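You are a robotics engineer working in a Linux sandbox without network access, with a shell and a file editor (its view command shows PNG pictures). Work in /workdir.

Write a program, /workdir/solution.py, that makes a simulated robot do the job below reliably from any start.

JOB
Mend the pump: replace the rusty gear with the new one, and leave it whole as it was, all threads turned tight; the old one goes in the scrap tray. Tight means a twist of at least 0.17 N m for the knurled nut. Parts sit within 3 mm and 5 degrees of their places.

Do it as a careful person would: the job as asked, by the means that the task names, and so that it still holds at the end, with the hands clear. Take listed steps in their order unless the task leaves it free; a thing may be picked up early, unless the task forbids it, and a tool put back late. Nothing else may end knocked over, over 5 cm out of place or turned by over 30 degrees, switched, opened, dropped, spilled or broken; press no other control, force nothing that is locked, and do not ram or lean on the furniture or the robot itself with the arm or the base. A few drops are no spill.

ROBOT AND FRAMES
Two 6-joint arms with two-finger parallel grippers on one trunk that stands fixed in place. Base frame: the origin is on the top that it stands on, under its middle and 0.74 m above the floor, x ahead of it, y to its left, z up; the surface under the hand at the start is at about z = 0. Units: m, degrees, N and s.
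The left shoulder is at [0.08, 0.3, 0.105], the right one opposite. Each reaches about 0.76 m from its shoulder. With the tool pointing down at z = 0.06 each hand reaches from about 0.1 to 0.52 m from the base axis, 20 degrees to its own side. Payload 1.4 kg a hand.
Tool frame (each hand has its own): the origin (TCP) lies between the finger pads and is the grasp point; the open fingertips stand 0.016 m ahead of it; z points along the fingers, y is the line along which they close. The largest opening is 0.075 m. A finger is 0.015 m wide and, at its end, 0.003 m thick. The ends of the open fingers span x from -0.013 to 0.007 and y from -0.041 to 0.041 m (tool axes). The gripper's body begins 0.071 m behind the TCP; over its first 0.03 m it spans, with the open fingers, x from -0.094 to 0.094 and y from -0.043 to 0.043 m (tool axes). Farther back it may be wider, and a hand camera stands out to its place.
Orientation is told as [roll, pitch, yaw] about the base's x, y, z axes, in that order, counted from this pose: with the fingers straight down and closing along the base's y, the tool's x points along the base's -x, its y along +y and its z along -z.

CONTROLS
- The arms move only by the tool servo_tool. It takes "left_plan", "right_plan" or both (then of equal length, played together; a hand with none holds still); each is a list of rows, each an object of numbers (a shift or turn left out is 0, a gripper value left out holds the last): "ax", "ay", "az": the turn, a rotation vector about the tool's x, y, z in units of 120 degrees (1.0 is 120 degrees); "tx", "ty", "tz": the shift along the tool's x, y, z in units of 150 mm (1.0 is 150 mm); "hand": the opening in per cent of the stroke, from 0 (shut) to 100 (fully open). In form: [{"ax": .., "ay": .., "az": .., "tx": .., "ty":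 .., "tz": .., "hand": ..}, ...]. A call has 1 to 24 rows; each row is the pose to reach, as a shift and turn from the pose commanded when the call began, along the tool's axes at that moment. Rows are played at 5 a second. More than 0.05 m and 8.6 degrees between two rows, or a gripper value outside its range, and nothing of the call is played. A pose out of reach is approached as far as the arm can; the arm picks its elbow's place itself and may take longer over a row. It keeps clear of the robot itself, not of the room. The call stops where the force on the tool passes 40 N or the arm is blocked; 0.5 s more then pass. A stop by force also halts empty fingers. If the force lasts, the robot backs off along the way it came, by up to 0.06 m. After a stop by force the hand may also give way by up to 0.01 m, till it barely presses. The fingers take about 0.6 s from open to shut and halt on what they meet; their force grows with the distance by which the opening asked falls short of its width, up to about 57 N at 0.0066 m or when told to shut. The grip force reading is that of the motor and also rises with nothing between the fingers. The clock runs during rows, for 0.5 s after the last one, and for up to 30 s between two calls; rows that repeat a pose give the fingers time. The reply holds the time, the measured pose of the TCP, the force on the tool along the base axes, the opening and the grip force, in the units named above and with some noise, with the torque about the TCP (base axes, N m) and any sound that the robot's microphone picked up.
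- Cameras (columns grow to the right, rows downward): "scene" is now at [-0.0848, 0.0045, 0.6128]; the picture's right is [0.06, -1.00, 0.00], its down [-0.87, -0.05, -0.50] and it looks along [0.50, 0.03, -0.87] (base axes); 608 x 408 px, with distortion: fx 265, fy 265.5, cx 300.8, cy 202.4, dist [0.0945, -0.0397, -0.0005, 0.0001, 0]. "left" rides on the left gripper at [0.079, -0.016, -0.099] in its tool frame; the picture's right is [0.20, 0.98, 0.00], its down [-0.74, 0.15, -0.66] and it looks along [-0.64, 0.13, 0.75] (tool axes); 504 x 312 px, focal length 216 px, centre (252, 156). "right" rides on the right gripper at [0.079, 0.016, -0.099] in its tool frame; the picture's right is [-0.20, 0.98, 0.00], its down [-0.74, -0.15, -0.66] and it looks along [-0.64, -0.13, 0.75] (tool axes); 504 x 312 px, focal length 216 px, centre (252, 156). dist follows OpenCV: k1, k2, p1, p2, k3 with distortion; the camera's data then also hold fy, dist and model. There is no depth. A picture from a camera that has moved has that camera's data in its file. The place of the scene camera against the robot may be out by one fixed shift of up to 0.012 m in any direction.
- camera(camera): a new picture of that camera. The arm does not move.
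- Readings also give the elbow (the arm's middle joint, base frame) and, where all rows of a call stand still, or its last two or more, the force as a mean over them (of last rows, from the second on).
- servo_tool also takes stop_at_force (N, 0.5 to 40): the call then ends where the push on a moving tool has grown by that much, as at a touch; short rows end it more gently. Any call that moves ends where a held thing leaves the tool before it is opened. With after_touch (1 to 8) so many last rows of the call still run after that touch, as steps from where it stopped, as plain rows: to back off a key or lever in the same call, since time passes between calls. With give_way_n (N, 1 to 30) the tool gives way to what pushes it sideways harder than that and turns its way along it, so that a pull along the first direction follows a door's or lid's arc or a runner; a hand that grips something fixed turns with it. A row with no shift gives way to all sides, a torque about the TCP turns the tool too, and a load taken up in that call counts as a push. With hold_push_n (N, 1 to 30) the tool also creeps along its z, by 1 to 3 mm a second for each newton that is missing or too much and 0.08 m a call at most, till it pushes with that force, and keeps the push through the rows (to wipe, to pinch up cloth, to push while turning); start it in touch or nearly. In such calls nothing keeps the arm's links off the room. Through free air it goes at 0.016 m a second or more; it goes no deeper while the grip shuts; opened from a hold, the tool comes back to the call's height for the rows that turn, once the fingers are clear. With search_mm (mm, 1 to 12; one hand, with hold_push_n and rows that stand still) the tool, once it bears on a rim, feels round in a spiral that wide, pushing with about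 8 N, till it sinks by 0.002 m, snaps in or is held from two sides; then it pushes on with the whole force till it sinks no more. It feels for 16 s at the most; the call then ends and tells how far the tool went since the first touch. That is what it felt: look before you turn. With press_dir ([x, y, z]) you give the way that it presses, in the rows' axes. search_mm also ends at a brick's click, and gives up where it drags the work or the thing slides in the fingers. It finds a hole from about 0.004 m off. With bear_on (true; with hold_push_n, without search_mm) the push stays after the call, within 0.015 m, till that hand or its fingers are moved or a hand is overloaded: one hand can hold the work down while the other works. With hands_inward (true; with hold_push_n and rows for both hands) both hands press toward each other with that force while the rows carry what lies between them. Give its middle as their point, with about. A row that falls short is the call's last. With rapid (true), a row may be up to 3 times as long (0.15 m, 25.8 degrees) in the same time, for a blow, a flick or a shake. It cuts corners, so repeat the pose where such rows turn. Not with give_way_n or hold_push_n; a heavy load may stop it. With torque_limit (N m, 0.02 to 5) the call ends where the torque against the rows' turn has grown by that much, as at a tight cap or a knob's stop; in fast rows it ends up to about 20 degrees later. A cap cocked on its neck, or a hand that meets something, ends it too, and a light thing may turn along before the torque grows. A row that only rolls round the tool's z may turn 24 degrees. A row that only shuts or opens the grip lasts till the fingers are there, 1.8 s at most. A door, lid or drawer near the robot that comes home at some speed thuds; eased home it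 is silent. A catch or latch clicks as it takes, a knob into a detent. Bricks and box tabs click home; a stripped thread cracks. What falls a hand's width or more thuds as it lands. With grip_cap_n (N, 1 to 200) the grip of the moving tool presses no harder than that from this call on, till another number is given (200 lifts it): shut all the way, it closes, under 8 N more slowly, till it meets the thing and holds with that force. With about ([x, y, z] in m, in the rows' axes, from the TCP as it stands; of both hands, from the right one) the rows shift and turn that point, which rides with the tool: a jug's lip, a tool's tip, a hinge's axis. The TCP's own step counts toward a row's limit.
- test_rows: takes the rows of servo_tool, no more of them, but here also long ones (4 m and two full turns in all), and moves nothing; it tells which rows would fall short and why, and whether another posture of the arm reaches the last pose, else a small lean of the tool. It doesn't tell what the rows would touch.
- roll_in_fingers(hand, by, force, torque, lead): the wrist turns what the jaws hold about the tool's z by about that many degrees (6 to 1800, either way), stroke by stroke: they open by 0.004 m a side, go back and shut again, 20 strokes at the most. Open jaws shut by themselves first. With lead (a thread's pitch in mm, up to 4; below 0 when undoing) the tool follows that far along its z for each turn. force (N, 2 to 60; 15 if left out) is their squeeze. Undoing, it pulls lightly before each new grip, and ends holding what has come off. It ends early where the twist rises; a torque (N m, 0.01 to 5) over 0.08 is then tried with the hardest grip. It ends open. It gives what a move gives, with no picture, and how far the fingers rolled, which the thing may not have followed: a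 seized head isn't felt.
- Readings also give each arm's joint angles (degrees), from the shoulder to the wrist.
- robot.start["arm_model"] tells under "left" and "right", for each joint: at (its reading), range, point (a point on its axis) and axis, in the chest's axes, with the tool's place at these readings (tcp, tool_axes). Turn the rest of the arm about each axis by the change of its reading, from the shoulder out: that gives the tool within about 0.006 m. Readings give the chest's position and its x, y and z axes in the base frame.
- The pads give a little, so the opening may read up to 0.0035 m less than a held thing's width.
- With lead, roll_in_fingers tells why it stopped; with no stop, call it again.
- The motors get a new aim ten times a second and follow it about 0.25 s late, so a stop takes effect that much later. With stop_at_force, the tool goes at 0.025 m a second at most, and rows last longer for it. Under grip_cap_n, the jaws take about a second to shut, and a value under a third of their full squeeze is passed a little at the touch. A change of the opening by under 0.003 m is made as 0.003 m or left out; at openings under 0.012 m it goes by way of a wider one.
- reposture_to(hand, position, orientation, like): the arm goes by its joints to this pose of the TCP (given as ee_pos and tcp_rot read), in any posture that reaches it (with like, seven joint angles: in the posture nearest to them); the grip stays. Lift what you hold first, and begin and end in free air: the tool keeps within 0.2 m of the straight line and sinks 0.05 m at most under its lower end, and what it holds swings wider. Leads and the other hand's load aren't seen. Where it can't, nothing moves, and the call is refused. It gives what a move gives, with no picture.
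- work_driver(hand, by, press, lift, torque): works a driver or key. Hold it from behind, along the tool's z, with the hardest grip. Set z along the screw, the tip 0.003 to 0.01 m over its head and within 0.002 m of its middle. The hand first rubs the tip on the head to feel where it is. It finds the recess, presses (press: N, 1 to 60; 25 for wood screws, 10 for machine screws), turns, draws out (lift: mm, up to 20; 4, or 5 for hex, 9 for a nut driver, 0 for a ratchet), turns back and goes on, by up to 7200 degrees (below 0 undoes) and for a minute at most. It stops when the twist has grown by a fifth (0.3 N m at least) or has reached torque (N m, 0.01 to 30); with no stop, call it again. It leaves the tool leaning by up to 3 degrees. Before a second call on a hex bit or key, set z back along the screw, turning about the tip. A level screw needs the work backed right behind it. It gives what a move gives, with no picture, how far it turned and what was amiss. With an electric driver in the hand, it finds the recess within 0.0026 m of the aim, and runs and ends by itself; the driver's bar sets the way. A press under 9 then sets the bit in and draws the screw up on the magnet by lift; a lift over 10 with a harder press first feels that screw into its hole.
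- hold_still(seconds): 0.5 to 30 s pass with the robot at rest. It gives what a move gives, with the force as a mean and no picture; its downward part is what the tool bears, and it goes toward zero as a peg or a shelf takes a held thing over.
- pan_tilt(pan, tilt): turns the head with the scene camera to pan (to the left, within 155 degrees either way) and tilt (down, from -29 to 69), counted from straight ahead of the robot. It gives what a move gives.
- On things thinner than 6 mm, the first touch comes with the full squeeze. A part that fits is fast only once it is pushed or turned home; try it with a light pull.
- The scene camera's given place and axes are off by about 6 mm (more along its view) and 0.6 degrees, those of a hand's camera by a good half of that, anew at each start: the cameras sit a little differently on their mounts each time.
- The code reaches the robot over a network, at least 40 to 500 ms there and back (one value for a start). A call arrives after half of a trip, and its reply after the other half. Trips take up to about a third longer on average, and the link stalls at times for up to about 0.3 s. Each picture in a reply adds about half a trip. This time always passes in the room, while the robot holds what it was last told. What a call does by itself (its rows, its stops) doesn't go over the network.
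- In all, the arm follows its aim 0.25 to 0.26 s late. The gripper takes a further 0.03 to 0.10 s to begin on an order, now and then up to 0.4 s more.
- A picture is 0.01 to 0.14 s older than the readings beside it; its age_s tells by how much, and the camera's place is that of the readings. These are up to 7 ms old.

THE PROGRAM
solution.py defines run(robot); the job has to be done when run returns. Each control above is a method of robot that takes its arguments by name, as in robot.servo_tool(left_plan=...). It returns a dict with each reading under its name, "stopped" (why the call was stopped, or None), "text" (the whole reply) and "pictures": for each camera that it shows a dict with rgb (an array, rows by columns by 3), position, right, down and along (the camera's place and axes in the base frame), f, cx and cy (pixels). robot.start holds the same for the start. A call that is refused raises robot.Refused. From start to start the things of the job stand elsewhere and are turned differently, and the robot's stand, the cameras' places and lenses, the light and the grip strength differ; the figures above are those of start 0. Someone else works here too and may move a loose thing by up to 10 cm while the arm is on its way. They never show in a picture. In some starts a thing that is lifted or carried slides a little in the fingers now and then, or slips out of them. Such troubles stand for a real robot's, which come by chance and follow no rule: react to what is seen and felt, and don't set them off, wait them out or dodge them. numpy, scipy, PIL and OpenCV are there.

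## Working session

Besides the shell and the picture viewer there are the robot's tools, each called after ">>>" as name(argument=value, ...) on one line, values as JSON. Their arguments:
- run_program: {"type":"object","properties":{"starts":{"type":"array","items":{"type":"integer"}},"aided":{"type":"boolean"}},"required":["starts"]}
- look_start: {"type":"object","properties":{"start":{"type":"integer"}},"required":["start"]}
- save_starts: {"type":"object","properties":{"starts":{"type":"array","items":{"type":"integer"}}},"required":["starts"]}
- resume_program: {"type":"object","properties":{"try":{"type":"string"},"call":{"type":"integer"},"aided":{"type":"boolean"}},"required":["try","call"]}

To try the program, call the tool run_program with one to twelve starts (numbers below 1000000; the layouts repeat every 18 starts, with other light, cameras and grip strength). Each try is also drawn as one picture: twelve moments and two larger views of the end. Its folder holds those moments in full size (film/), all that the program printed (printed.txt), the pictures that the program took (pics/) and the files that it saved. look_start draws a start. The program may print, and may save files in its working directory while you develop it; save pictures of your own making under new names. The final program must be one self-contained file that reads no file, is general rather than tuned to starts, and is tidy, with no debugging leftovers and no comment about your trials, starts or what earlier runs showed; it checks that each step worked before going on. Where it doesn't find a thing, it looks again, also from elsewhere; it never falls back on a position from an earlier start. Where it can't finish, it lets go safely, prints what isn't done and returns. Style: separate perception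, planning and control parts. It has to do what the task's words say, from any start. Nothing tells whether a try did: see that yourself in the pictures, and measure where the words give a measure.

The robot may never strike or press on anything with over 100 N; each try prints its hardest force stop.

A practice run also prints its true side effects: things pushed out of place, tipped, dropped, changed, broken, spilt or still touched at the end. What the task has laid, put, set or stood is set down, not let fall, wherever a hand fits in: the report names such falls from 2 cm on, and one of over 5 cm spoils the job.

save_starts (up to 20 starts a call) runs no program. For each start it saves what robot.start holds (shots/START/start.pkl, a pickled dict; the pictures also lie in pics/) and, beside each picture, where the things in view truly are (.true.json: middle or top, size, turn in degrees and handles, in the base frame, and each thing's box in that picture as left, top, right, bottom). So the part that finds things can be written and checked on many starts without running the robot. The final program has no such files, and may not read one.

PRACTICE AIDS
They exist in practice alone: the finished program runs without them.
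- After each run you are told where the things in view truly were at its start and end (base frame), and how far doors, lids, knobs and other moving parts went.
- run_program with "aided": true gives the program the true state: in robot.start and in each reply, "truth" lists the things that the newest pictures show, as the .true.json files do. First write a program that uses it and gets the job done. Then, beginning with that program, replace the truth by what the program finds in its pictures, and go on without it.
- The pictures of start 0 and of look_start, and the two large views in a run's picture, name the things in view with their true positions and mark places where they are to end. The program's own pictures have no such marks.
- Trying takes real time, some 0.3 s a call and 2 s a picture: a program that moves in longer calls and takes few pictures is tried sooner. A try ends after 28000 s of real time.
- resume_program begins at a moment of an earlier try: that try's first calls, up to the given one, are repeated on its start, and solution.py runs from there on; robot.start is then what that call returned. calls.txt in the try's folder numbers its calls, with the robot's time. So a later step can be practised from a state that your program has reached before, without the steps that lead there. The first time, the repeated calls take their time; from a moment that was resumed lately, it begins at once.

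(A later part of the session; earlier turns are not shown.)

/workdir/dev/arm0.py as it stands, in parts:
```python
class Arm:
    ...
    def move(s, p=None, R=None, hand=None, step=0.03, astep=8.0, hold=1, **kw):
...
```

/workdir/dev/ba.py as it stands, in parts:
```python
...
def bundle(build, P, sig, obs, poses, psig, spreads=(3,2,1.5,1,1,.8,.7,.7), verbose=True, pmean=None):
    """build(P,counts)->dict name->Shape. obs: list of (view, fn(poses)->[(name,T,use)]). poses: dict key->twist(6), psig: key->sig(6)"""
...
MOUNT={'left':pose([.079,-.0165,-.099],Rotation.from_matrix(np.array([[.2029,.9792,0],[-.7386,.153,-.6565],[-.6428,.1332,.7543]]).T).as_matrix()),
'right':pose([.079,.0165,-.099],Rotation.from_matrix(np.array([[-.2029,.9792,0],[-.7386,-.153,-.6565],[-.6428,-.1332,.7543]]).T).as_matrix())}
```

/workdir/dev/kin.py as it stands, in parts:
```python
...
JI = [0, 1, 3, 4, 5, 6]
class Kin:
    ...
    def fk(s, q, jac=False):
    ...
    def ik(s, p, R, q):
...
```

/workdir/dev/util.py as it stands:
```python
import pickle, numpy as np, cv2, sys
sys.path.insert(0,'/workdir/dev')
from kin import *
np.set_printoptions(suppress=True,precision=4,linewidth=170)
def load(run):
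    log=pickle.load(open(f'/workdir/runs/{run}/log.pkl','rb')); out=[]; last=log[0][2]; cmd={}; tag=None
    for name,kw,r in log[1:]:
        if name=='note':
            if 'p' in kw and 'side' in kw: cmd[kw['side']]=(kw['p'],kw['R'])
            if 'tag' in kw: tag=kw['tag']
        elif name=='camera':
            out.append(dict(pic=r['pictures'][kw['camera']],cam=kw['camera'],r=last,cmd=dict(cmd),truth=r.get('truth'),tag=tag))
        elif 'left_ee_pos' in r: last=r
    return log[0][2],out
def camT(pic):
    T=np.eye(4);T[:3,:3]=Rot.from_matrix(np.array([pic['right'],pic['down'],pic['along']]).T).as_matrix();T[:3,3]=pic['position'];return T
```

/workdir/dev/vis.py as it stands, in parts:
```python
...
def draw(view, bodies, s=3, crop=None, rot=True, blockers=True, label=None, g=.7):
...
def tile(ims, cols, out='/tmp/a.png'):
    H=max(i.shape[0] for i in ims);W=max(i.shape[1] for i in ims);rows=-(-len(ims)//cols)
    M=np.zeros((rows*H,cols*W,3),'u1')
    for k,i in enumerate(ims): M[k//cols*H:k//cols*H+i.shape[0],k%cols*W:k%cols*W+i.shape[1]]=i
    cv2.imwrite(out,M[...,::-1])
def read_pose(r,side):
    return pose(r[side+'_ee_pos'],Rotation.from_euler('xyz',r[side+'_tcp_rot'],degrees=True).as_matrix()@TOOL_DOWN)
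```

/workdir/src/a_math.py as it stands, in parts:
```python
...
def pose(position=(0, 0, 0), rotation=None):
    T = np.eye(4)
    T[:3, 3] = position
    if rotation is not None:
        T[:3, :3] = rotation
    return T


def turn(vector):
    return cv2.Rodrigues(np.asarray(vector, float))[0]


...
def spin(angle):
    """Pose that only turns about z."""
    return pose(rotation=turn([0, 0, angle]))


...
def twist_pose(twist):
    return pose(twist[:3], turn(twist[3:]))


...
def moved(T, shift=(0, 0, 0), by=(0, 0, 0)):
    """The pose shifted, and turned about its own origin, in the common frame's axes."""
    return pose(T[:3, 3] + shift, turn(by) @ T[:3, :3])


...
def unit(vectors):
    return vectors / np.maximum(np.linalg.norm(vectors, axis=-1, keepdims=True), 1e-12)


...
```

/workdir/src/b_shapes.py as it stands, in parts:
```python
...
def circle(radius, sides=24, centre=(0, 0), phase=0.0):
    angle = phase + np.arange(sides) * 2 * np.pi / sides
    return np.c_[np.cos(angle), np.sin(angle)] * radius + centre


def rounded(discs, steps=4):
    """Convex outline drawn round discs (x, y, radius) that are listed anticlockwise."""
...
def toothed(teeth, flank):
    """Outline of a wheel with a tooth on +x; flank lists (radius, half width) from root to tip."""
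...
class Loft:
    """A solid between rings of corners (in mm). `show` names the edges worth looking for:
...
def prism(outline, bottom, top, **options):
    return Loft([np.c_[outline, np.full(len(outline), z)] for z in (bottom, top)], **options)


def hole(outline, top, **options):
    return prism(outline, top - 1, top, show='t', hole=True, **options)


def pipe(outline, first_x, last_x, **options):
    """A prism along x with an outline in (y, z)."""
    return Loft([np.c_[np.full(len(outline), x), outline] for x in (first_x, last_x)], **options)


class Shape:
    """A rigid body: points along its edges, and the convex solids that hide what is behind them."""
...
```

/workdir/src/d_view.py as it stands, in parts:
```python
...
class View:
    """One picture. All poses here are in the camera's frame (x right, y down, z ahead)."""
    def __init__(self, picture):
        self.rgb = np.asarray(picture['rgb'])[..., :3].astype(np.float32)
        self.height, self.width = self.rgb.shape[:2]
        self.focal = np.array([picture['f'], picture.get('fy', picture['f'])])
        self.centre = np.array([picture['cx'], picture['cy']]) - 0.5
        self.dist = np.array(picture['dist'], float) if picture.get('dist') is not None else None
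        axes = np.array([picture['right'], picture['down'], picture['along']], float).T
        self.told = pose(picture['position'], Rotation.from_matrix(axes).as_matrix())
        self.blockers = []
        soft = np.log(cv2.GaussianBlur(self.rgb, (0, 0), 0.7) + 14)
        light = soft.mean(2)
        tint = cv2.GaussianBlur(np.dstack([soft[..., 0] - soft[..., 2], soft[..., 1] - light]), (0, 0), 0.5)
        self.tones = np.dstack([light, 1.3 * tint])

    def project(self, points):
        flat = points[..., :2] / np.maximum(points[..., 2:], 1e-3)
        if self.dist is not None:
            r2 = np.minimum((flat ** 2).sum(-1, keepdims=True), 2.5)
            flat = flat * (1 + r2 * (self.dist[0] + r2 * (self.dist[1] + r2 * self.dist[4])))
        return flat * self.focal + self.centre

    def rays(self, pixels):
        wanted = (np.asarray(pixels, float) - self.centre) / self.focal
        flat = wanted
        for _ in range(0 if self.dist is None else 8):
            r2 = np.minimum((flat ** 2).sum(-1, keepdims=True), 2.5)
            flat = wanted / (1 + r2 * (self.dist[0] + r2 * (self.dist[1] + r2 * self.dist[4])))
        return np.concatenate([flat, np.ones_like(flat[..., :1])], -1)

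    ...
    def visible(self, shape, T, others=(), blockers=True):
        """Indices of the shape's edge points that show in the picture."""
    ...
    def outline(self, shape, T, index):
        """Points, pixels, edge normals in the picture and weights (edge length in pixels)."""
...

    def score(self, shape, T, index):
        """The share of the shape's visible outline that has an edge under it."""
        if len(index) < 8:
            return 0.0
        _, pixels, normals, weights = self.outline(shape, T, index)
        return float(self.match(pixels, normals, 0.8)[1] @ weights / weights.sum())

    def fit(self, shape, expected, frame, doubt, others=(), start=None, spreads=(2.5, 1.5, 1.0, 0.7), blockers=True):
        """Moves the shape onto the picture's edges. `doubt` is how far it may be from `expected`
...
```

View /tmp/a.png

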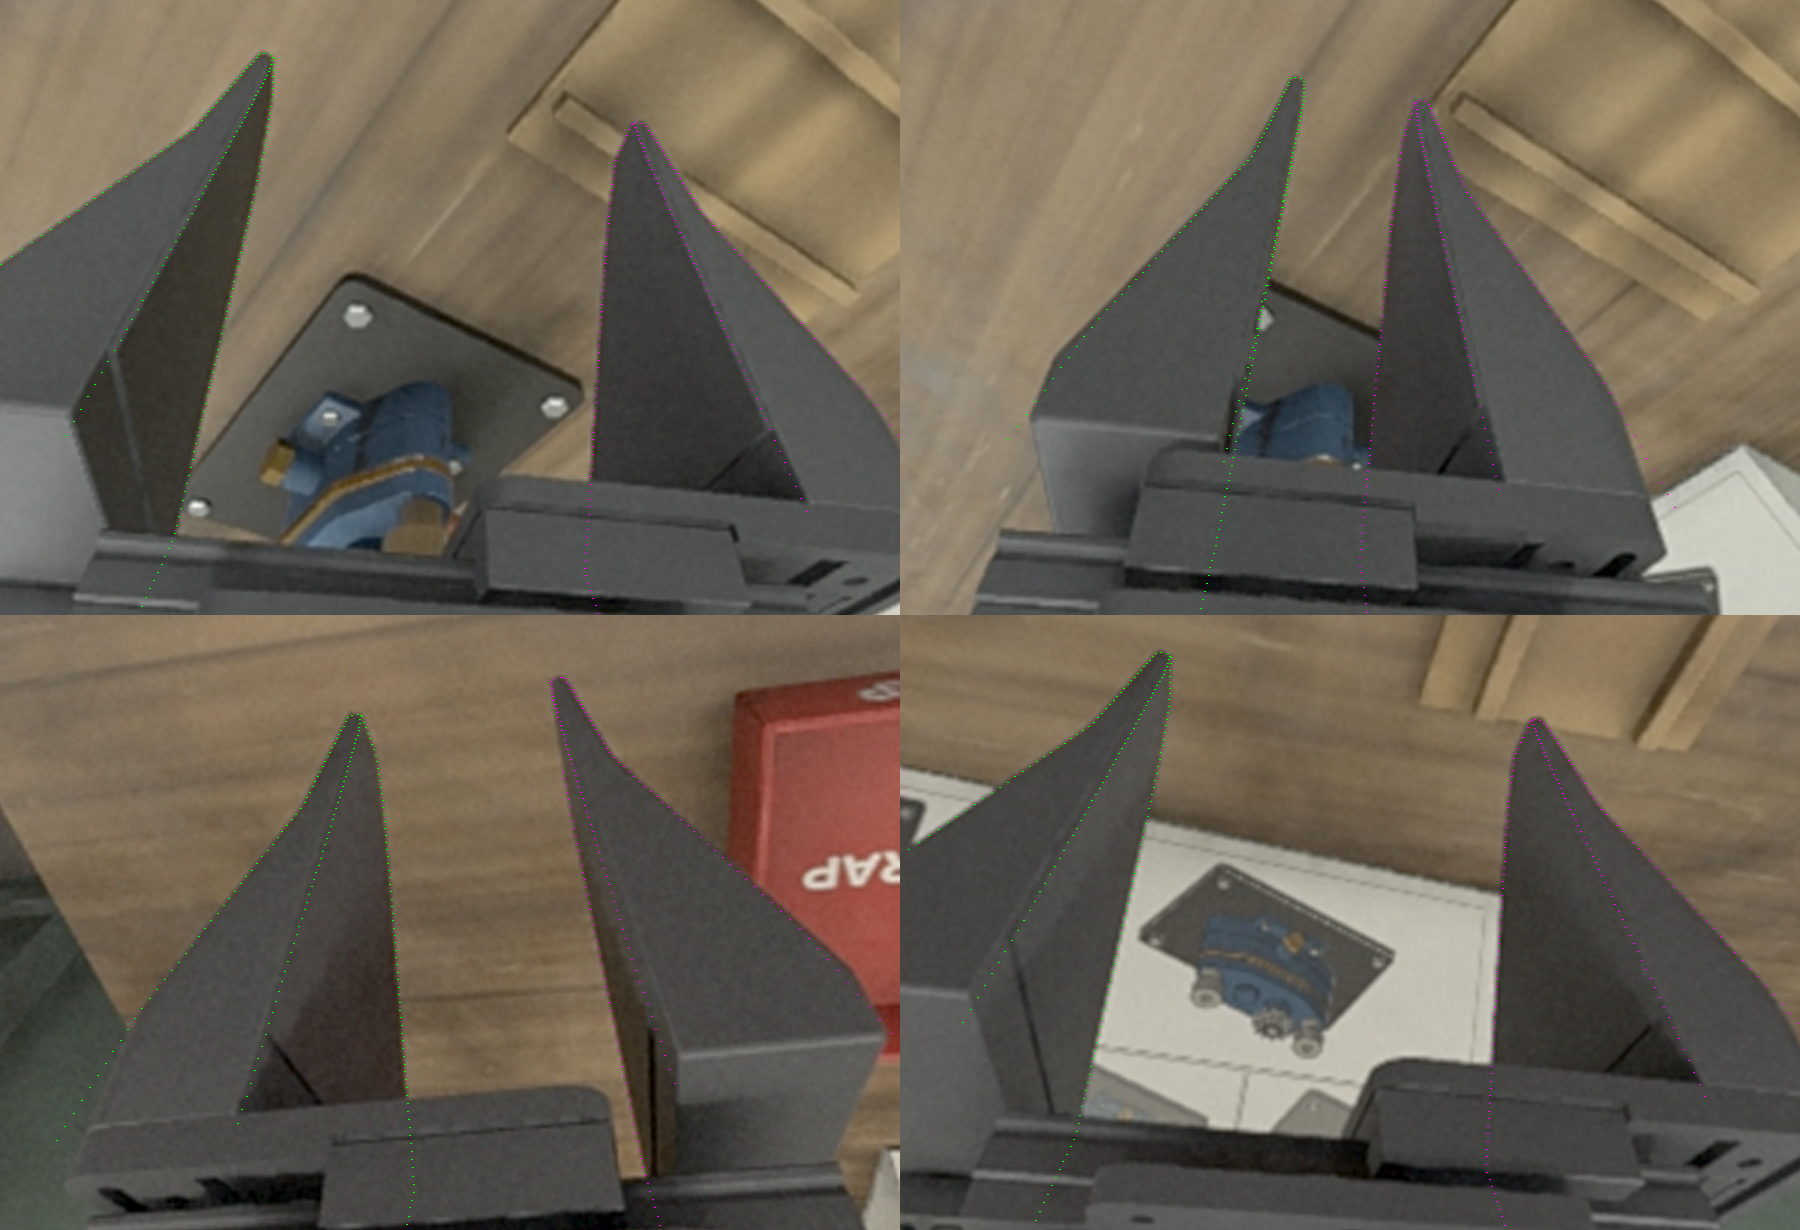

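```bash
cd /workdir; python3 - <<'EOF'
s=open('src/d_view.py').read()
s=s.replace('''    def score(self, shape, T, index):''','''    def edge_maps(self, blur):
        """Edge strength for each of eight directions, spread out by so many pixels."""
        if blur not in self.maps:
            dx = cv2.Sobel(self.tones, -1, 1, 0, scale=0.125)
            dy = cv2.Sobel(self.tones, -1, 0, 1, scale=0.125)
            xx, yy, xy = (dx * dx).sum(2), (dy * dy).sum(2), (dx * dy).sum(2)
            energy = xx + yy + 1e-9
            maps = []
            for angle in np.arange(8) * np.pi / 8:
                c, s = np.cos(angle), np.sin(angle)
                share = (c * c * xx + 2 * c * s * xy + s * s * yy) / energy
                strength = (share ** 6 * energy / (energy + 0.05 ** 2)).astype(np.float32)
                maps.append(cv2.GaussianBlur(strength, (0, 0), blur))
            maps = np.array(maps)
            self.maps[blur] = maps - 0.6 * maps.mean(0)
        return self.maps[blur]

    def sweep(self, shape, T, reach, others=(), blur=1.2, count=3, blockers=True):
        """Slides the shape over the picture by up to `reach` pixels; returns the best (score, pixel shift)."""
        index = self.visible(shape, T, others, blockers)
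        if len(index) < 8:
            return []
        _, pixels, normals, weights = self.outline(shape, T, index[::1 + len(index) // 500])
        kind = np.round(np.arctan2(normals[:, 1], normals[:, 0]) / (np.pi / 8)).astype(int) % 8
        maps = np.pad(self.edge_maps(blur), ((0, 0), (reach, reach), (reach, reach)))
        size = 2 * reach + 1
        total = np.zeros((size, size), np.float32)
        for (u, v), k, weight in zip(np.round(pixels).astype(int), kind, weights / weights.sum()):
            total += weight * maps[k, v:v + size, u:u + size]
        rows, columns = np.nonzero(total >= cv2.dilate(total, np.ones((7, 7), np.uint8)))
        order = np.argsort(-total[rows, columns])[:count]
        return [(float(total[rows[k], columns[k]]), np.array([columns[k], rows[k]]) - reach) for k in order]

    def score(self, shape, T, index):''')
s=s.replace("        self.blockers = []\n","        self.blockers = []\n        self.maps = {}\n")
open('src/d_view.py','w').write(s)
EOF
cat > dev/pumpba.py <<'EOF'
exec(open('/workdir/dev/ba.py').read())
FING=[(16,-3.6,6.3,.1,2.8),(8.65,-10,6.7,-.1,3.9),(-11.15,-27.4,7.1,.7,7.1),(-49.3,-59.6,8.4,2.6,21.7),(-65,-55,8,4,25)]
def finger(sg):
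    def ring(z,a,b,i,o):
        y=(i,o) if sg>0 else (-o,-i); return [(b,y[0],z),(b,y[1],z),(a,y[1],z),(a,y[0],z)]
    return Shape([Loft([ring(*FING[k+1]),ring(*FING[k])],show=('ts','s','s','')[k]) for k in range(4)])
FA,FB=finger(-1),finger(1); BODY=Shape([prism(box(52,68,(-41,0)),-110,-63,show='t')])
_,FP=pickle.load(open('/tmp/fing.pkl','rb'))
def mkview(v,start):
    side=v['cam'];view=View(v['pic']);m=FP[side+str(start%18)];C=inv(moved(MOUNT[side],m[:3],m[3:]));o=v['r'][side+'_opening']
    view.blockers=[(FA,C@pose([0,-o/2,0])),(FB,C@pose([0,o/2,0])),(BODY,C)];view.mount=inv(C);view.read=read_pose(v['r'],side);return view
def loz(w,ys,rs,ye,re): return rounded([(w-rs,-ys,rs),(w-rs,ys,rs),(0,ye,re),(rs-w,ys,rs),(rs-w,-ys,rs),(0,-ye,re)],5)
P=dict(bx=60,by=90,br=8,bz=10,hx=52,hy=82,hr=4.5,hz=12.5,w=25,ys=20,rs=15,ye=53,re=10,fx=39,fy=33.5,fz=16,gx=33.3,gy=26,gr=3.3,gz=18,pz=27,pr=8,px0=-39,px1=36,plx=-46,plr=8,nx=42,nr=7.5,cx=56,cr=4,
 pw=28,pys=23,prs=5,pye=53,pre=10,pz0=46,pz1=51,cz=61,b1r=9,b1z=73,b2r=9,b2z=66,kr=12,kz=73,nkr=7.5,bore=3.5,nz=85,ny=50,sy=15,shub=10.5,sz1=85,st0=78,st1=82,sr0=13,sw0=2.6,sr1=17,sw1=.6,shr=4.5,shz=86)
P={k:float(v) for k,v in P.items()}
def build(P,c):
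    g=type('G',(),P); sg=[(1,1),(1,-1),(-1,1),(-1,-1)]
    L=loz(g.w,g.ys,g.rs,g.ye,g.re)
    lofts=[prism(rounded([(g.bx-g.br,g.br-g.by,g.br),(g.bx-g.br,g.by-g.br,g.br),(g.br-g.bx,g.by-g.br,g.br),(g.br-g.bx,g.br-g.by,g.br)]),0,g.bz)]
    lofts+=[prism(circle(g.hr,6,(a*g.hx,b*g.hy),np.pi/2),g.bz,g.hz,show='tb') for a,b in sg]
    lofts+=[prism(L,g.bz,g.pz0,show='bs'),prism(box(g.fx,g.fy),g.bz,g.fz)]
    lofts+=[prism(circle(g.gr,6,(a*g.gx,b*g.gy),np.pi/2),g.fz,g.gz,show='tb') for a,b in sg]
    lofts+=[pipe(circle(g.pr,16,(0,g.pz)),g.px0,g.px1,show='s'),pipe(circle(g.plr,6,(0,g.pz)),g.plx,g.px0),pipe(circle(g.nr,6,(0,g.pz)),g.px1,g.nx),pipe(circle(g.cr,12,(0,g.pz)),g.nx,g.cx)]
    lofts+=[prism(loz(g.pw,g.pys,g.prs,g.pye,g.pre),g.pz0,g.pz1),prism(L,g.pz1,g.cz),prism(circle(g.b1r,24,(0,g.sy)),g.cz,g.b1z),prism(circle(g.b2r,24,(0,-g.sy)),g.cz,g.b2z)]
    for y in (g.ny,-g.ny): lofts+=[prism(circle(g.nkr,24,(0,y)),g.cz,g.kz,show='bs'),prism(circle(g.kr,32,(0,y)),g.kz,g.nz),hole(circle(g.bore,16,(0,y)),g.nz)]
    t=toothed(12,[(g.sr0,g.sw0),(g.sr1,g.sw1)])+(0,g.sy)
    lofts+=[prism(circle(g.shub,24,(0,g.sy)),74,g.sz1),prism(t,g.st0,g.st1,hides=False,show='t'),prism(circle(15,12,(0,g.sy)),g.st0,g.st1-.3,show=''),prism(circle(g.shr,16,(0,g.sy)),80,g.shz,show='t',weight=.3)]
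    return {'pump':Shape(lofts,c and c['pump'])}
def register(view,shape,T0,reach=30):
    best=None;c=[]
    for roll in (-4,0,4):
        T1=spin(roll*DEG)@T0
        for s,d in view.sweep(shape,T1,reach,blur=2.0): 
            a=T1@[0,0,.04,1];b=view.rays(view.project(a[:3])+d);c.append((s,pose(rotation=turn(np.cross(unit(a[:3]),unit(b))))@T1))
    for s,T in sorted(c,key=lambda x:-x[0])[:3]:
        T,sc=view.fit(shape,T0,np.eye(4),np.r_[[.01]*3,[.06]*3],start=T,spreads=(4,3,2,1.5,1,.7))
        if best is None or sc>best[1]:best=T,sc
    return best
if __name__=='__main__':
    S=build(P,None)['pump'];obs=[];poses={};psig={};info=[]
    for run,start,c in (('003_start2',2,[.34,.15,0]),('003_start6',6,[.29,.15,0])):
        st,V=load(run)
        for k,v in enumerate(V):
            view=mkview(v,start);T,sc=register(view,S,inv(view.read@view.mount)@pose(c))
            key=(start,k);poses[key]=np.zeros(6);psig[key]=np.r_[[.01]*3,[.1]*3]
            obs.append((view,(lambda p,T=T,key=key:[('pump',T@twist_pose(p[key]),1)]),[key]));info.append((key,v,c,view))
    sig={k:2. for k in P}
    for k in ('ny','sy','nz','pz0','cz'):sig[k]=.1
    P,poses,sc=bundle(build,P,sig,obs,poses,psig,(3,3,2,2,2,1.5,1.5,1.5,1,1,1,1,.7,.7,.7,.7),False)
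    print(np.round(sc,2));S=build(P,None)['pump']
    out=[]
    for (key,v,c,view),o in zip(info,obs):
        true=pose(c)@inv(o[1](poses)[0][1])@inv(view.mount);out.append((key,v['r'],v['cmd'],true,view.mount))
    pickle.dump((P,out),open('/tmp/pump.pkl','wb'))
    tile([draw(obs[k][0],[(S,obs[k][1](poses)[0][1])],3,c) for k,c in ((15,(110,132,420,312)),(10,(100,132,410,312)),(20,(140,45,450,225)),(24+17,(100,132,410,312)))],2)
EOF
time python3 dev/pumpba.py
```

```text
bx=65.08(0.09) by=95.47(0.12) br=8.04(0.24) bz=6.68(0.08) hx=52.36(0.09) hy=82.69(0.12) hr=5.90(0.05) hz=10.45(0.13) w=25.06(0.04) ys=22.87(0.36) rs=18.29(1.61) ye=51.13(0.17) re=12.59(0.11) fx=39.92(0.07) fy=33.84(0.07) fz=14.05(0.15) gx=33.21(0.08) gy=26.22(0.08) gr=3.91(0.06) gz=16.85(0.20) pz=26.28(0.12) pr=9.00(0.07) px0=-40.27(0.09) px1=38.25(0.12) plx=-48.01(0.09) plr=9.06(0.07) nx=44.76(0.17) nr=9.74(0.14) cx=59.73(0.18) cr=4.96(0.08) pw=28.07(0.05) pys=25.44(0.46) prs=7.19(1.72) pye=50.83(0.27) pre=12.78(0.18) pz0=46.32(0.07) pz1=52.21(0.08) cz=60.80(0.06) b1r=11.73(0.07) b1z=73.74(0.24) b2r=9.07(0.04) b2z=66.65(0.13) kr=12.97(0.03) kz=73.51(0.12) nkr=8.70(0.06) bore=4.08(0.04) nz=84.80(0.08) ny=50.12(0.07) sy=15.06(0.03) shub=10.67(0.04) sz1=84.10(0.13) st0=78.00(2.00) st1=80.84(0.09) sr0=13.91(0.06) sw0=2.57(0.07) sr1=17.77(0.08) sw1=0.88(0.07) shr=4.45(0.10) shz=83.94(0.23)
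[0.63 0.65 0.62 0.59 0.58 0.57 0.62 0.59 0.58 0.58 0.54 0.56 0.58 0.57 0.54 0.6  0.6  0.61 0.6  0.59 0.59 0.63 0.59 0.62 0.59 0.64 0.62 0.58 0.59 0.56 0.61 0.58 0.58
 0.56 0.53 0.56 0.56 0.56 0.52 0.6  0.58 0.6  0.59 0.59 0.59 0.63 0.58 0.61]
real	0m26.453s
user	0m32.963s
sys	0m0.479s
```

View /tmp/a.png

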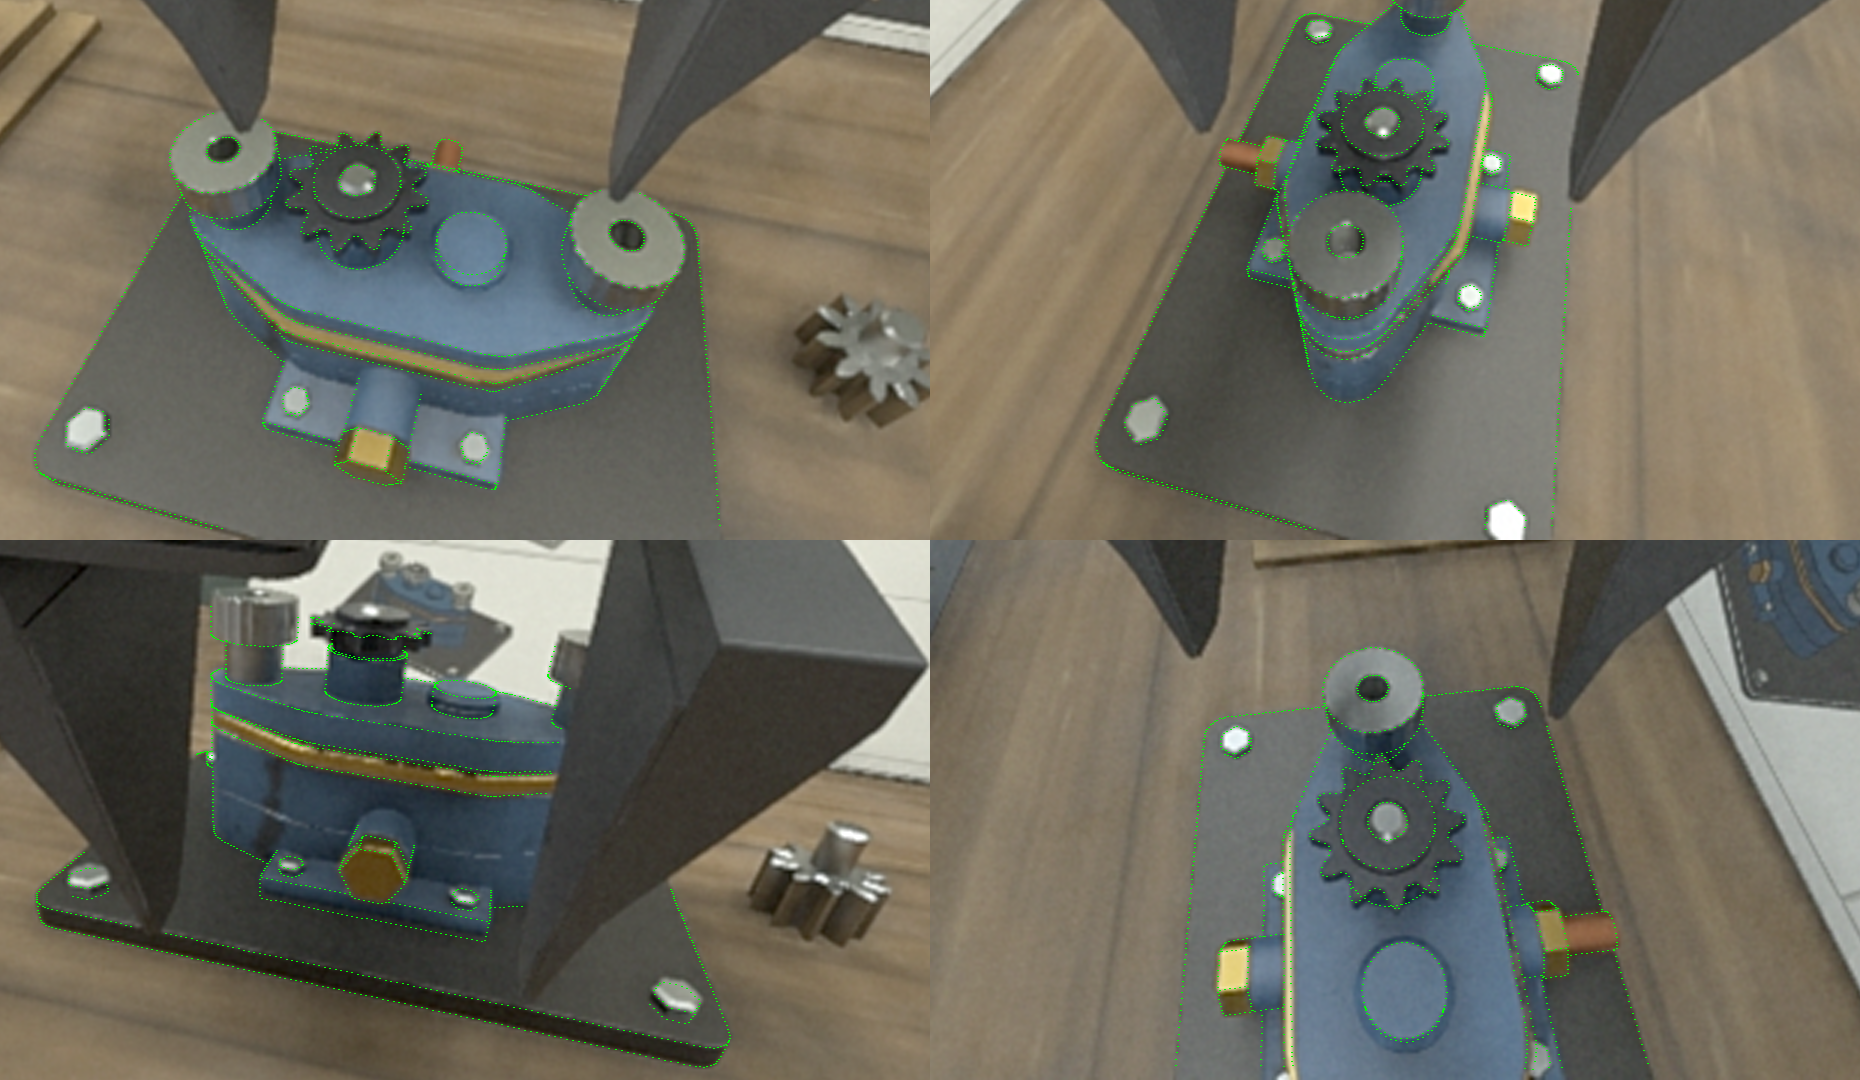

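```bash
cd /workdir; cat > /tmp/t.py <<'EOF'
exec(open('/workdir/dev/vis.py').read())
from kin import Kin, JI
P,out=pickle.load(open('/tmp/pump.pkl','rb'))
for start in (2,6):
    st=pickle.load(open(f'/workdir/shots/{start}/start.pkl','rb'));K=Kin(st,'left')
    for key,r,cmd,true,mount in out:
        if key[0]!=start:continue
        rd=read_pose(r,'left');q=np.radians(np.array(r['left_joint angles'])[JI])
        q=K.ik(rd[:3,3],rd[:3,:3],q)[0];qt=K.ik(true[:3,3],true[:3,:3],q)[0];qc=K.ik(*cmd['left'],q)[0]
        g=gap(rd,true)
        print(key[1],'\t',(g[:3]*1e3).round(1),np.degrees(g[3:]).round(1),'\tdq',np.degrees(qt-q).round(2),'\tc-q',np.degrees(qc-q).round(1),'q',np.degrees(q).round(0))
EOF
python3 /tmp/t.py | sed 's/  */ /g'
```

```text
0 	 [-0.4 0.7 0.9] [-1. 0.7 1.6] 	dq [-0.73 0.01 -0.12 0.36 -1.16 0.95] 	c-q [ 0.4 0.4 -0.4 0.3 0.6 0.6] q [23. 23. 77. 76. 91. 23.]
1 	 [-0.9 0.6 0.4] [-1.1 0.8 1.5] 	dq [-0.67 0.01 -0.06 0.4 -1.16 1.04] 	c-q [ 0.2 0.1 -0.2 -0.6 0.5 0. ] q [23. 23. 77. 72. 93. 23.]
2 	 [-1.1 0.5 0.6] [-1. 1.2 1.4] 	dq [-0.8 0.26 -0.36 0.75 -1.36 0.82] 	c-q [ 0.5 -0.8 0.7 -0.6 0.6 0.5] q [26. 11. 92. 69. 94. 26.]
3 	 [-1.3 -1.1 1. ] [-1. 0.5 1.4] 	dq [-0.41 -0.08 -0.08 0.36 -1.02 1.08] 	c-q [-0. 0.8 -0.9 0.6 -0.4 -0.5] q [19. 14. 88. 73. 92. 19.]
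4 	 [-1.2 0.9 0. ] [-1. 1.1 1.4] 	dq [-0.75 0.03 0.03 0.43 -1.34 0.83] 	c-q [ 0.2 0.6 -0.6 -0.4 0.6 0.3] q [31. 18. 82. 71. 95. 30.]
5 	 [-2.3 -0.6 -0. ] [-0.6 0.7 1.4] 	dq [-0.27 -0.12 0.21 0.21 -0.8 1.21] 	c-q [-0.3 0.5 -0.5 0.2 -0.4 -0.5] q [30. 21. 79. 75. 90. 0.]
6 	 [-2. 1.4 -0.8] [-0.6 0.7 1.6] 	dq [-0.53 -0.2 0.44 0.02 -0.76 1.18] 	c-q [ 0.4 -0.1 0.2 0.5 -0.4 -0.5] q [ 31. 21. 79. 75. 88. -28.]
7 	 [-2.5 1.6 -1.1] [-0.4 0.6 1.8] 	dq [-0.39 -0.33 0.65 -0.18 -0.65 1.46] 	c-q [ 0.2 -0.9 0.5 0.3 -0.5 -0.6] q [ 38. 18. 83. 76. 87. -51.]
8 	 [-3.5 -0.4 -1.6] [-0.6 0.6 1.6] 	dq [-0.11 -0.27 0.63 -0.25 -0.83 1.48] 	c-q [-0.2 -0.6 0.3 0.3 0.5 -0.3] q [ 38. 18. 84. 78. 89. -52.]
9 	 [-3.8 -0.5 -1.3] [-0.6 0.7 1.6] 	dq [-0.13 -0.23 0.49 -0.07 -0.9 1.48] 	c-q [-0.4 -0.4 0.2 -0.4 0.4 -0.4] q [ 35. 15. 87. 78. 90. -55.]
10 	 [-3.8 -0.5 -0.8] [-0.7 0.5 1.5] 	dq [-0.15 -0.42 0.56 -0.11 -0.88 1.36] 	c-q [-0.4 -0.7 0.5 -0.5 0.4 -0.4] q [ 29. 11. 93. 77. 90. -61.]
11 	 [-3.4 0.9 -1.3] [-0.5 0.6 1.8] 	dq [-0.32 -0.33 0.62 -0.13 -0.77 1.5 ] 	c-q [ 0. -0.7 0.4 -0.3 0.5 0.3] q [ 39. 9. 96. 76. 89. -51.]
12 	 [-3.3 -0.5 -1.3] [-0.9 0.3 1.5] 	dq [-0.18 -0.58 0.97 -0.57 -0.91 1.36] 	c-q [-0.3 0.7 -0.9 0.6 0.4 -0.3] q [ 31. 22. 78. 79. 90. -59.]
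13 	 [-3.6 1.9 -2. ] [-0.5 0.6 1.8] 	dq [-0.28 -0.45 0.87 -0.31 -0.78 1.53] 	c-q [ 0.4 -1.1 1. -0.6 0.5 -0.5] q [ 43. 11. 93. 77. 90. -76.]
14 	 [-3.3 -0.9 -0.4] [-0.5 0.6 1.5] 	dq [-0.12 -0.19 0.31 0.09 -0.79 1.39] 	c-q [-0.3 0.5 -0.9 0.2 0.2 0.4] q [ 35. 12. 91. 77. 90. -26.]
15 	 [-2. -0.9 0.9] [-1. 0.9 1.2] 	dq [-0.46 -0.06 -0.01 0.41 -1.25 0.79] 	c-q [-0.2 -0. -0.2 -0.1 0.4 0.4] q [26. 14. 88. 74. 92. 25.]
16 	 [-0.8 -0.9 1.2] [-1.3 0.6 1.3] 	dq [-0.63 -0.07 -0.01 0.3 -1.42 0.78] 	c-q [-0.1 -0.6 0.4 0.3 0.5 0.6] q [19. 10. 93. 74. 94. 58.]
17 	 [ 0.1 -0.2 1.2] [-1.2 0.3 1.3] 	dq [-0.63 -0.21 0.17 0.02 -1.19 0.71] 	c-q [-0.3 -0.9 0.6 0.2 -0.4 0.4] q [13. 7. 98. 75. 90. 88.]
18 	 [-0.9 0.7 0.9] [-1. 0.9 1.7] 	dq [-0.81 0.03 -0.12 0.52 -1.19 0.94] 	c-q [ 0.4 0.6 -0.7 -0.4 0.3 -0.5] q [26. 14. 88. 74. 92. 26.]
19 	 [-1.9 0.2 1.2] [-0.8 1.1 1.7] 	dq [-0.73 -0.04 -0.09 0.65 -1.17 1.04] 	c-q [ 0.3 -0.4 0.1 -0.2 0.6 0.3] q [ 33. -0. 105. 72. 92. 33.]
20 	 [-2.7 0.9 -0.1] [-0.8 1.3 1.3] 	dq [-0.77 -0.13 0.02 0.72 -1.27 0.89] 	c-q [ 0.4 -0.5 0.3 -0.3 0.6 0.4] q [ 40. -11. 131. 45. 102. 39.]
21 	 [-4. -0.6 -0.1] [-0.9 1.5 0.9] 	dq [-0.39 0.03 -0.36 1.28 -1.29 1.22] 	c-q [ 0.3 -0.3 0.4 -0.3 0.6 0. ] q [ 39. -23. 143. 35. 108. 36.]
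22 	 [-2.4 -0.8 1. ] [-0.7 1. 1.4] 	dq [-0.4 -0. -0.12 0.61 -1.04 1.08] 	c-q [-0.1 0.4 -0.4 0. -0.5 -0.2] q [ 34. -3. 107. 72. 93. 34.]
23 	 [-1.5 -0.7 0.8] [-0.9 0.8 1.3] 	dq [-0.45 0.06 -0.16 0.51 -1.08 0.97] 	c-q [-0.1 0.5 -0.6 0.4 -0.5 -0.3] q [26. 14. 88. 73. 93. 26.]
0 	 [-1.5 5.1 0.9] [-0.2 2.6 -1.5] 	dq [-1.19 1.43 -1.65 2.44 -1.47 -2.62] 	c-q [ 0.2 -0.1 -0.2 0.2 0.5 0.5] q [26. 13. 90. 73. 92. 26.]
1 	 [-2.3 3.5 -0.1] [-0.1 2.6 -1.9] 	dq [-0.88 1.44 -1.64 2.38 -1.57 -2.59] 	c-q [ 0.1 -0.3 -0.1 -0. 0.6 0. ] q [26. 12. 90. 69. 94. 26.]
2 	 [-1.6 5.5 -0. ] [ 0.1 3. -1.7] 	dq [-1.49 1.56 -1.45 2.34 -1.78 -3. ] 	c-q [ 0.6 -0.6 0.2 -0.2 0.6 0.6] q [ 31. 1. 103. 68. 95. 31.]
3 	 [-2. 2.7 1.4] [-0.3 2.4 -1.8] 	dq [-0.84 1.41 -1.6 2.26 -1.39 -2.58] 	c-q [-0.1 0.9 -1. 0.6 -0.4 -0.1] q [ 22. 4. 100. 71. 92. 22.]
4 	 [-0.7 6. 0.1] [ 0.3 2.9 -1.8] 	dq [-1.43 1.53 -1.65 2.44 -1.73 -3.03] 	c-q [ 0.3 0.8 -0.8 -0.6 0.5 0.4] q [35. 9. 94. 70. 95. 35.]
5 	 [-1. 4.6 0.1] [ 0.4 2.4 -1.7] 	dq [-0.92 1.35 -1.41 2.28 -1.22 -2.56] 	c-q [-0.2 0.5 -0.4 0.2 -0.4 -0.5] q [34. 11. 92. 72. 91. 4.]
6 	 [ 0.5 6. -0.3] [ 0.4 2.2 -1.4] 	dq [-1.27 1.23 -1.28 2.22 -1.14 -2.58] 	c-q [ 0.3 -0. 0.1 0.3 -0.4 -0.3] q [ 36. 11. 92. 72. 88. -23.]
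7 	 [ 1. 6. -1.5] [ 0.6 2. -1.4] 	dq [-1.32 0.96 -0.73 1.82 -1.08 -2.64] 	c-q [ 0.1 -0.7 0.2 0.4 -0.4 -0.3] q [ 44. 10. 94. 73. 87. -46.]
8 	 [-0.2 3.7 -1.1] [ 0.4 2.2 -1.6] 	dq [-0.94 0.94 -0.77 1.71 -1.17 -2.57] 	c-q [-0.2 -0.6 0.1 0.6 0.6 -0.4] q [ 43. 10. 95. 76. 89. -47.]
9 	 [-0.6 3.7 -0.9] [ 0.4 2.4 -1.6] 	dq [-0.96 1.08 -0.88 1.91 -1.16 -2.63] 	c-q [-0.3 -0.6 0. 0.3 0.5 -0.5] q [ 40. 7. 98. 75. 90. -49.]
10 	 [-0.7 2.7 -0.6] [-0.1 2.3 -1.6] 	dq [-1.03 1.05 -0.93 1.79 -1.3 -2.67] 	c-q [-0.4 -0.5 0.4 -0.1 0.4 -0.4] q [ 34. 2. 103. 76. 90. -56.]
11 	 [ 0.5 5.2 -0.9] [ 0.6 2.3 -1.3] 	dq [-1.38 1. -0.65 1.73 -1.1 -2.72] 	c-q [ 0.2 -0.7 0.5 -0.1 0.6 0.3] q [ 45. 1. 104. 76. 89. -45.]
12 	 [-0.4 2.6 -1.1] [-0. 2.1 -1.6] 	dq [-0.82 0.96 -0.93 1.68 -1.22 -2.42] 	c-q [-0. 0.9 -0.9 0.6 0.5 -0. ] q [ 36. 12. 91. 76. 90. -54.]
13 	 [ 0.1 5.6 -2.2] [ 0.8 2.3 -1.3] 	dq [-1.37 0.78 -0.34 1.65 -1.14 -2.69] 	c-q [ 0.5 -0.8 0.4 -0.3 0.4 -0.3] q [ 50. 3. 102. 76. 90. -69.]
14 	 [-0.6 3.8 0.6] [ 0.4 2.3 -1.7] 	dq [-0.9 1.12 -1.05 1.98 -1.1 -2.58] 	c-q [-0.3 0.3 -0.4 0. 0.2 0.6] q [ 41. 4. 101. 76. 90. -20.]
15 	 [-2.2 4.1 0.9] [ 0. 2.6 -1.9] 	dq [-1. 1.35 -1.36 2.24 -1.42 -2.84] 	c-q [-0.3 -0.2 -0.2 -0.1 0.4 0.4] q [30. 5. 99. 72. 92. 30.]
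16 	 [-2.6 2. 1.4] [-0.8 2.6 -1.8] 	dq [-1.1 1.46 -1.47 2. -1.78 -2.91] 	c-q [-0.5 -0.8 0.7 0. 0.3 0.2] q [ 22. 0. 104. 74. 94. 62.]
17 	 [-2.7 0.8 1.4] [-1. 2.3 -1.8] 	dq [-1. 1.44 -1.36 1.85 -1.52 -2.83] 	c-q [-0.2 -0.6 0.6 0.3 -0.4 0.6] q [ 16. -4. 108. 75. 90. 90.]
18 	 [-1.3 5.1 1.2] [-0.1 2.7 -1.5] 	dq [-1.34 1.39 -1.45 2.27 -1.49 -2.75] 	c-q [ 0.4 0.3 -0.5 -0.4 0.3 -0.4] q [30. 4. 99. 72. 92. 30.]
19 	 [-1.2 5.8 1.1] [ 0.5 2.9 -1.5] 	dq [-1.75 1.44 -1.13 2.12 -1.59 -3.15] 	c-q [ 0.4 -0.6 0.4 0.3 0.5 0.5] q [ 40. -9. 112. 73. 93. 39.]
20 	 [-1.5 8.2 -1.5] [ 1.7 2.9 -1.7] 	dq [-2.23 1.32 -0.76 1.77 -1.85 -3.69] 	c-q [ 0.3 -0. 0.3 -0.6 0.7 0.2] q [ 50. -19. 137. 50. 105. 48.]
21 	 [-2.2 8. -3.1] [ 2.1 3. -1.6] 	dq [-2.55 1.36 -0.55 1.32 -2.19 -3.9 ] 	c-q [ 0.1 0. 0.1 -0.5 0.4 -0.7] q [ 52. -32. 148. 45. 113. 48.]
22 	 [-1.8 6. 1.4] [ 0.8 2.7 -1.8] 	dq [-1.5 1.33 -1.06 2.15 -1.32 -3.21] 	c-q [-0.7 0.4 -0.9 0.8 -0.5 -0.7] q [ 42. -12. 115. 73. 94. 42.]
23 	 [-1.7 4.5 1. ] [ 0.1 2.7 -1.8] 	dq [-1.11 1.46 -1.5 2.3 -1.39 -2.85] 	c-q [-0.5 0.9 -1.1 0.3 -0.6 -0.6] q [ 31. 4. 100. 72. 93. 31.]
```

```bash
cd /workdir
cat > /tmp/t.py <<'EOF'
exec(open('/workdir/dev/vis.py').read())
from kin import Kin, JI
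for run in ('003_start2','003_start6'):
    log=pickle.load(open(f'/workdir/runs/{run}/log.pkl','rb'));K=Kin(log[0][2],'left');A=[];B=[]
    for name,kw,r in log:
        if name=='servo_tool':last=r
        if name=='note':
            rd=read_pose(last,'left');q=np.radians(np.array(last['left_joint angles'])[JI])
            qc=K.ik(kw['p'],kw['R'],q)[0];J=K.fk(q,True)[2]
            A.append(np.degrees(qc-q));B.append(J.T@np.r_[last['left_force'],last['left_moment']])
    A=np.array(A);B=np.array(B)
    for j in range(6):
        c=np.polyfit(A[:,j],B[:,j],1);print(run,j,'kp',(c[0]*57.3).round(1),'off',c[1].round(2),'res Nm',np.std(B[:,j]-np.polyval(c,A[:,j])).round(3),'lag range',A[:,j].min().round(2),A[:,j].max().round(2), 'tau std',B[:,j].std().round(2))
print(last['text'][-700:])
EOF
python3 /tmp/t.py
```

```text
003_start2 0 kp -38.9 off 0.01 res Nm 0.2 lag range -0.42 0.49 tau std 0.25
003_start2 1 kp 39.0 off 0.2 res Nm 0.329 lag range -1.17 0.84 tau std 0.49
003_start2 2 kp -135.6 off 0.19 res Nm 0.748 lag range -0.99 0.97 tau std 1.43
003_start2 3 kp 80.0 off 0.16 res Nm 0.847 lag range -0.66 0.7 tau std 0.98
003_start2 4 kp -3.5 off 0.03 res Nm 0.151 lag range -0.65 0.65 tau std 0.15
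003_start2 5 kp -5.6 off -0.03 res Nm 0.106 lag range -0.72 0.69 tau std 0.11
003_start6 0 kp -34.7 off 0.06 res Nm 0.162 lag range -0.65 0.65 tau std 0.24
003_start6 1 kp 26.5 off 0.01 res Nm 0.27 lag range -0.86 0.9 tau std 0.36
003_start6 2 kp -105.1 off -0.38 res Nm 0.53 lag range -1.06 0.7 tau std 1.09
003_start6 3 kp 44.1 off -0.17 res Nm 0.644 lag range -0.64 0.86 tau std 0.69
003_start6 4 kp -2.2 off 0.02 res Nm 0.157 lag range -0.67 0.67 tau std 0.16
003_start6 5 kp -6.4 off -0.0 res Nm 0.085 lag range -0.66 0.66 tau std 0.1
cp_rot: [0.2, -5.6, -0.1]
left_force: [0.0, -0.1, 1.4]
left_moment: [0.08, -0.02, -0.02]
left_opening: 0.075
left_finger_force: 0.0
left_joint angles: [29.8, 4.3, 0.0, 98.6, 72.3, 93.0, 29.6]
left_elbow: [0.095, 0.2799, 0.368]
right_ee_pos: [0.3967, -0.2951, 0.1189]
right_tcp_rot: [0.4, 1.9, -0.1]
right_force: [-0.4, 0.7, -0.6]
right_moment: [-0.03, 0.0, -0.01]
right_opening: 0.075
right_finger_force: 0.1
right_joint angles: [0.5, 26.3, 0.0, 73.8, 81.8, 89.6, 0.6]
right_elbow: [0.197, -0.2992, 0.342]
left joints allow a turn about the tool's z of: [160.0, -90.0]
chest position: [0.0001, -0.0, 0.1051]
chest axes: [[1.0, 0.0, 0.0], [0.0, 1.0, 0.0], [0.0, 0.0, 1.0]]
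head pan, tilt: [14.9, 53.2]
```

```bash
cd /workdir; cat > /tmp/t.py <<'EOF'
exec(open('/workdir/dev/vis.py').read())
from kin import Kin, JI
for run in ('003_start2','003_start6'):
    log=pickle.load(open(f'/workdir/runs/{run}/log.pkl','rb'));K=Kin(log[0][2],'left');A=[];B=[];Js=[]
    for name,kw,r in log:
        if name=='servo_tool':last=r
        if name=='note':
            rd=read_pose(last,'left');q=np.radians(np.array(last['left_joint angles'])[JI])
            qc=K.ik(kw['p'],kw['R'],q)[0];J=K.fk(q,True)[2]
            A.append(qc-q);B.append(np.r_[last['left_force'],last['left_moment']]);Js.append(J)
    A=np.array(A);B=np.array(B)
    X=np.array([-np.linalg.inv(J.T)*a for J,a in zip(Js,A)])
    for sl in (slice(0,3),slice(3,6)):
        k,*_=np.linalg.lstsq(X[:,sl].reshape(-1,6),B[:,sl].ravel(),rcond=None);print(k.round(1),(B[:,sl]-X[:,sl]@k).std(0),B[:,sl].std(0))
    X=np.array([-np.linalg.pinv(J[:3].T)*a for J,a in zip(Js,A)])
    k,*_=np.linalg.lstsq(X.reshape(-1,6),B[:,:3].ravel(),rcond=None);print('pinv',k.round(1),(B[:,:3]-X@k).std(0))
EOF
python3 /tmp/t.py
```

```text
[ 39.3  49.5  44.6  -2.6 -63.8  16.5] [1.8049 0.937  1.1874] [3.8829 2.0438 2.0459]
[-6.1  0.1  0.9  4.1  5.3  5.9] [0.0289 0.0279 0.0248] [0.0457 0.0539 0.0464]
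pinv [ 50.2  32.3 228.8   2.    8.8  71.5] [2.0888 1.0362 1.2585]
[32.3 47.1 30.2 -2.  27.3  7.9] [1.0835 0.7521 1.0505] [2.7249 1.6111 1.7006]
[-3.2  0.2 -0.6  4.1  6.2  5.1] [0.0292 0.0294 0.0293] [0.0437 0.052  0.051 ]
pinv [ 60.6  31.3 146.3  13.  -11.7 -58.9] [1.253  0.8952 1.125 ]
```

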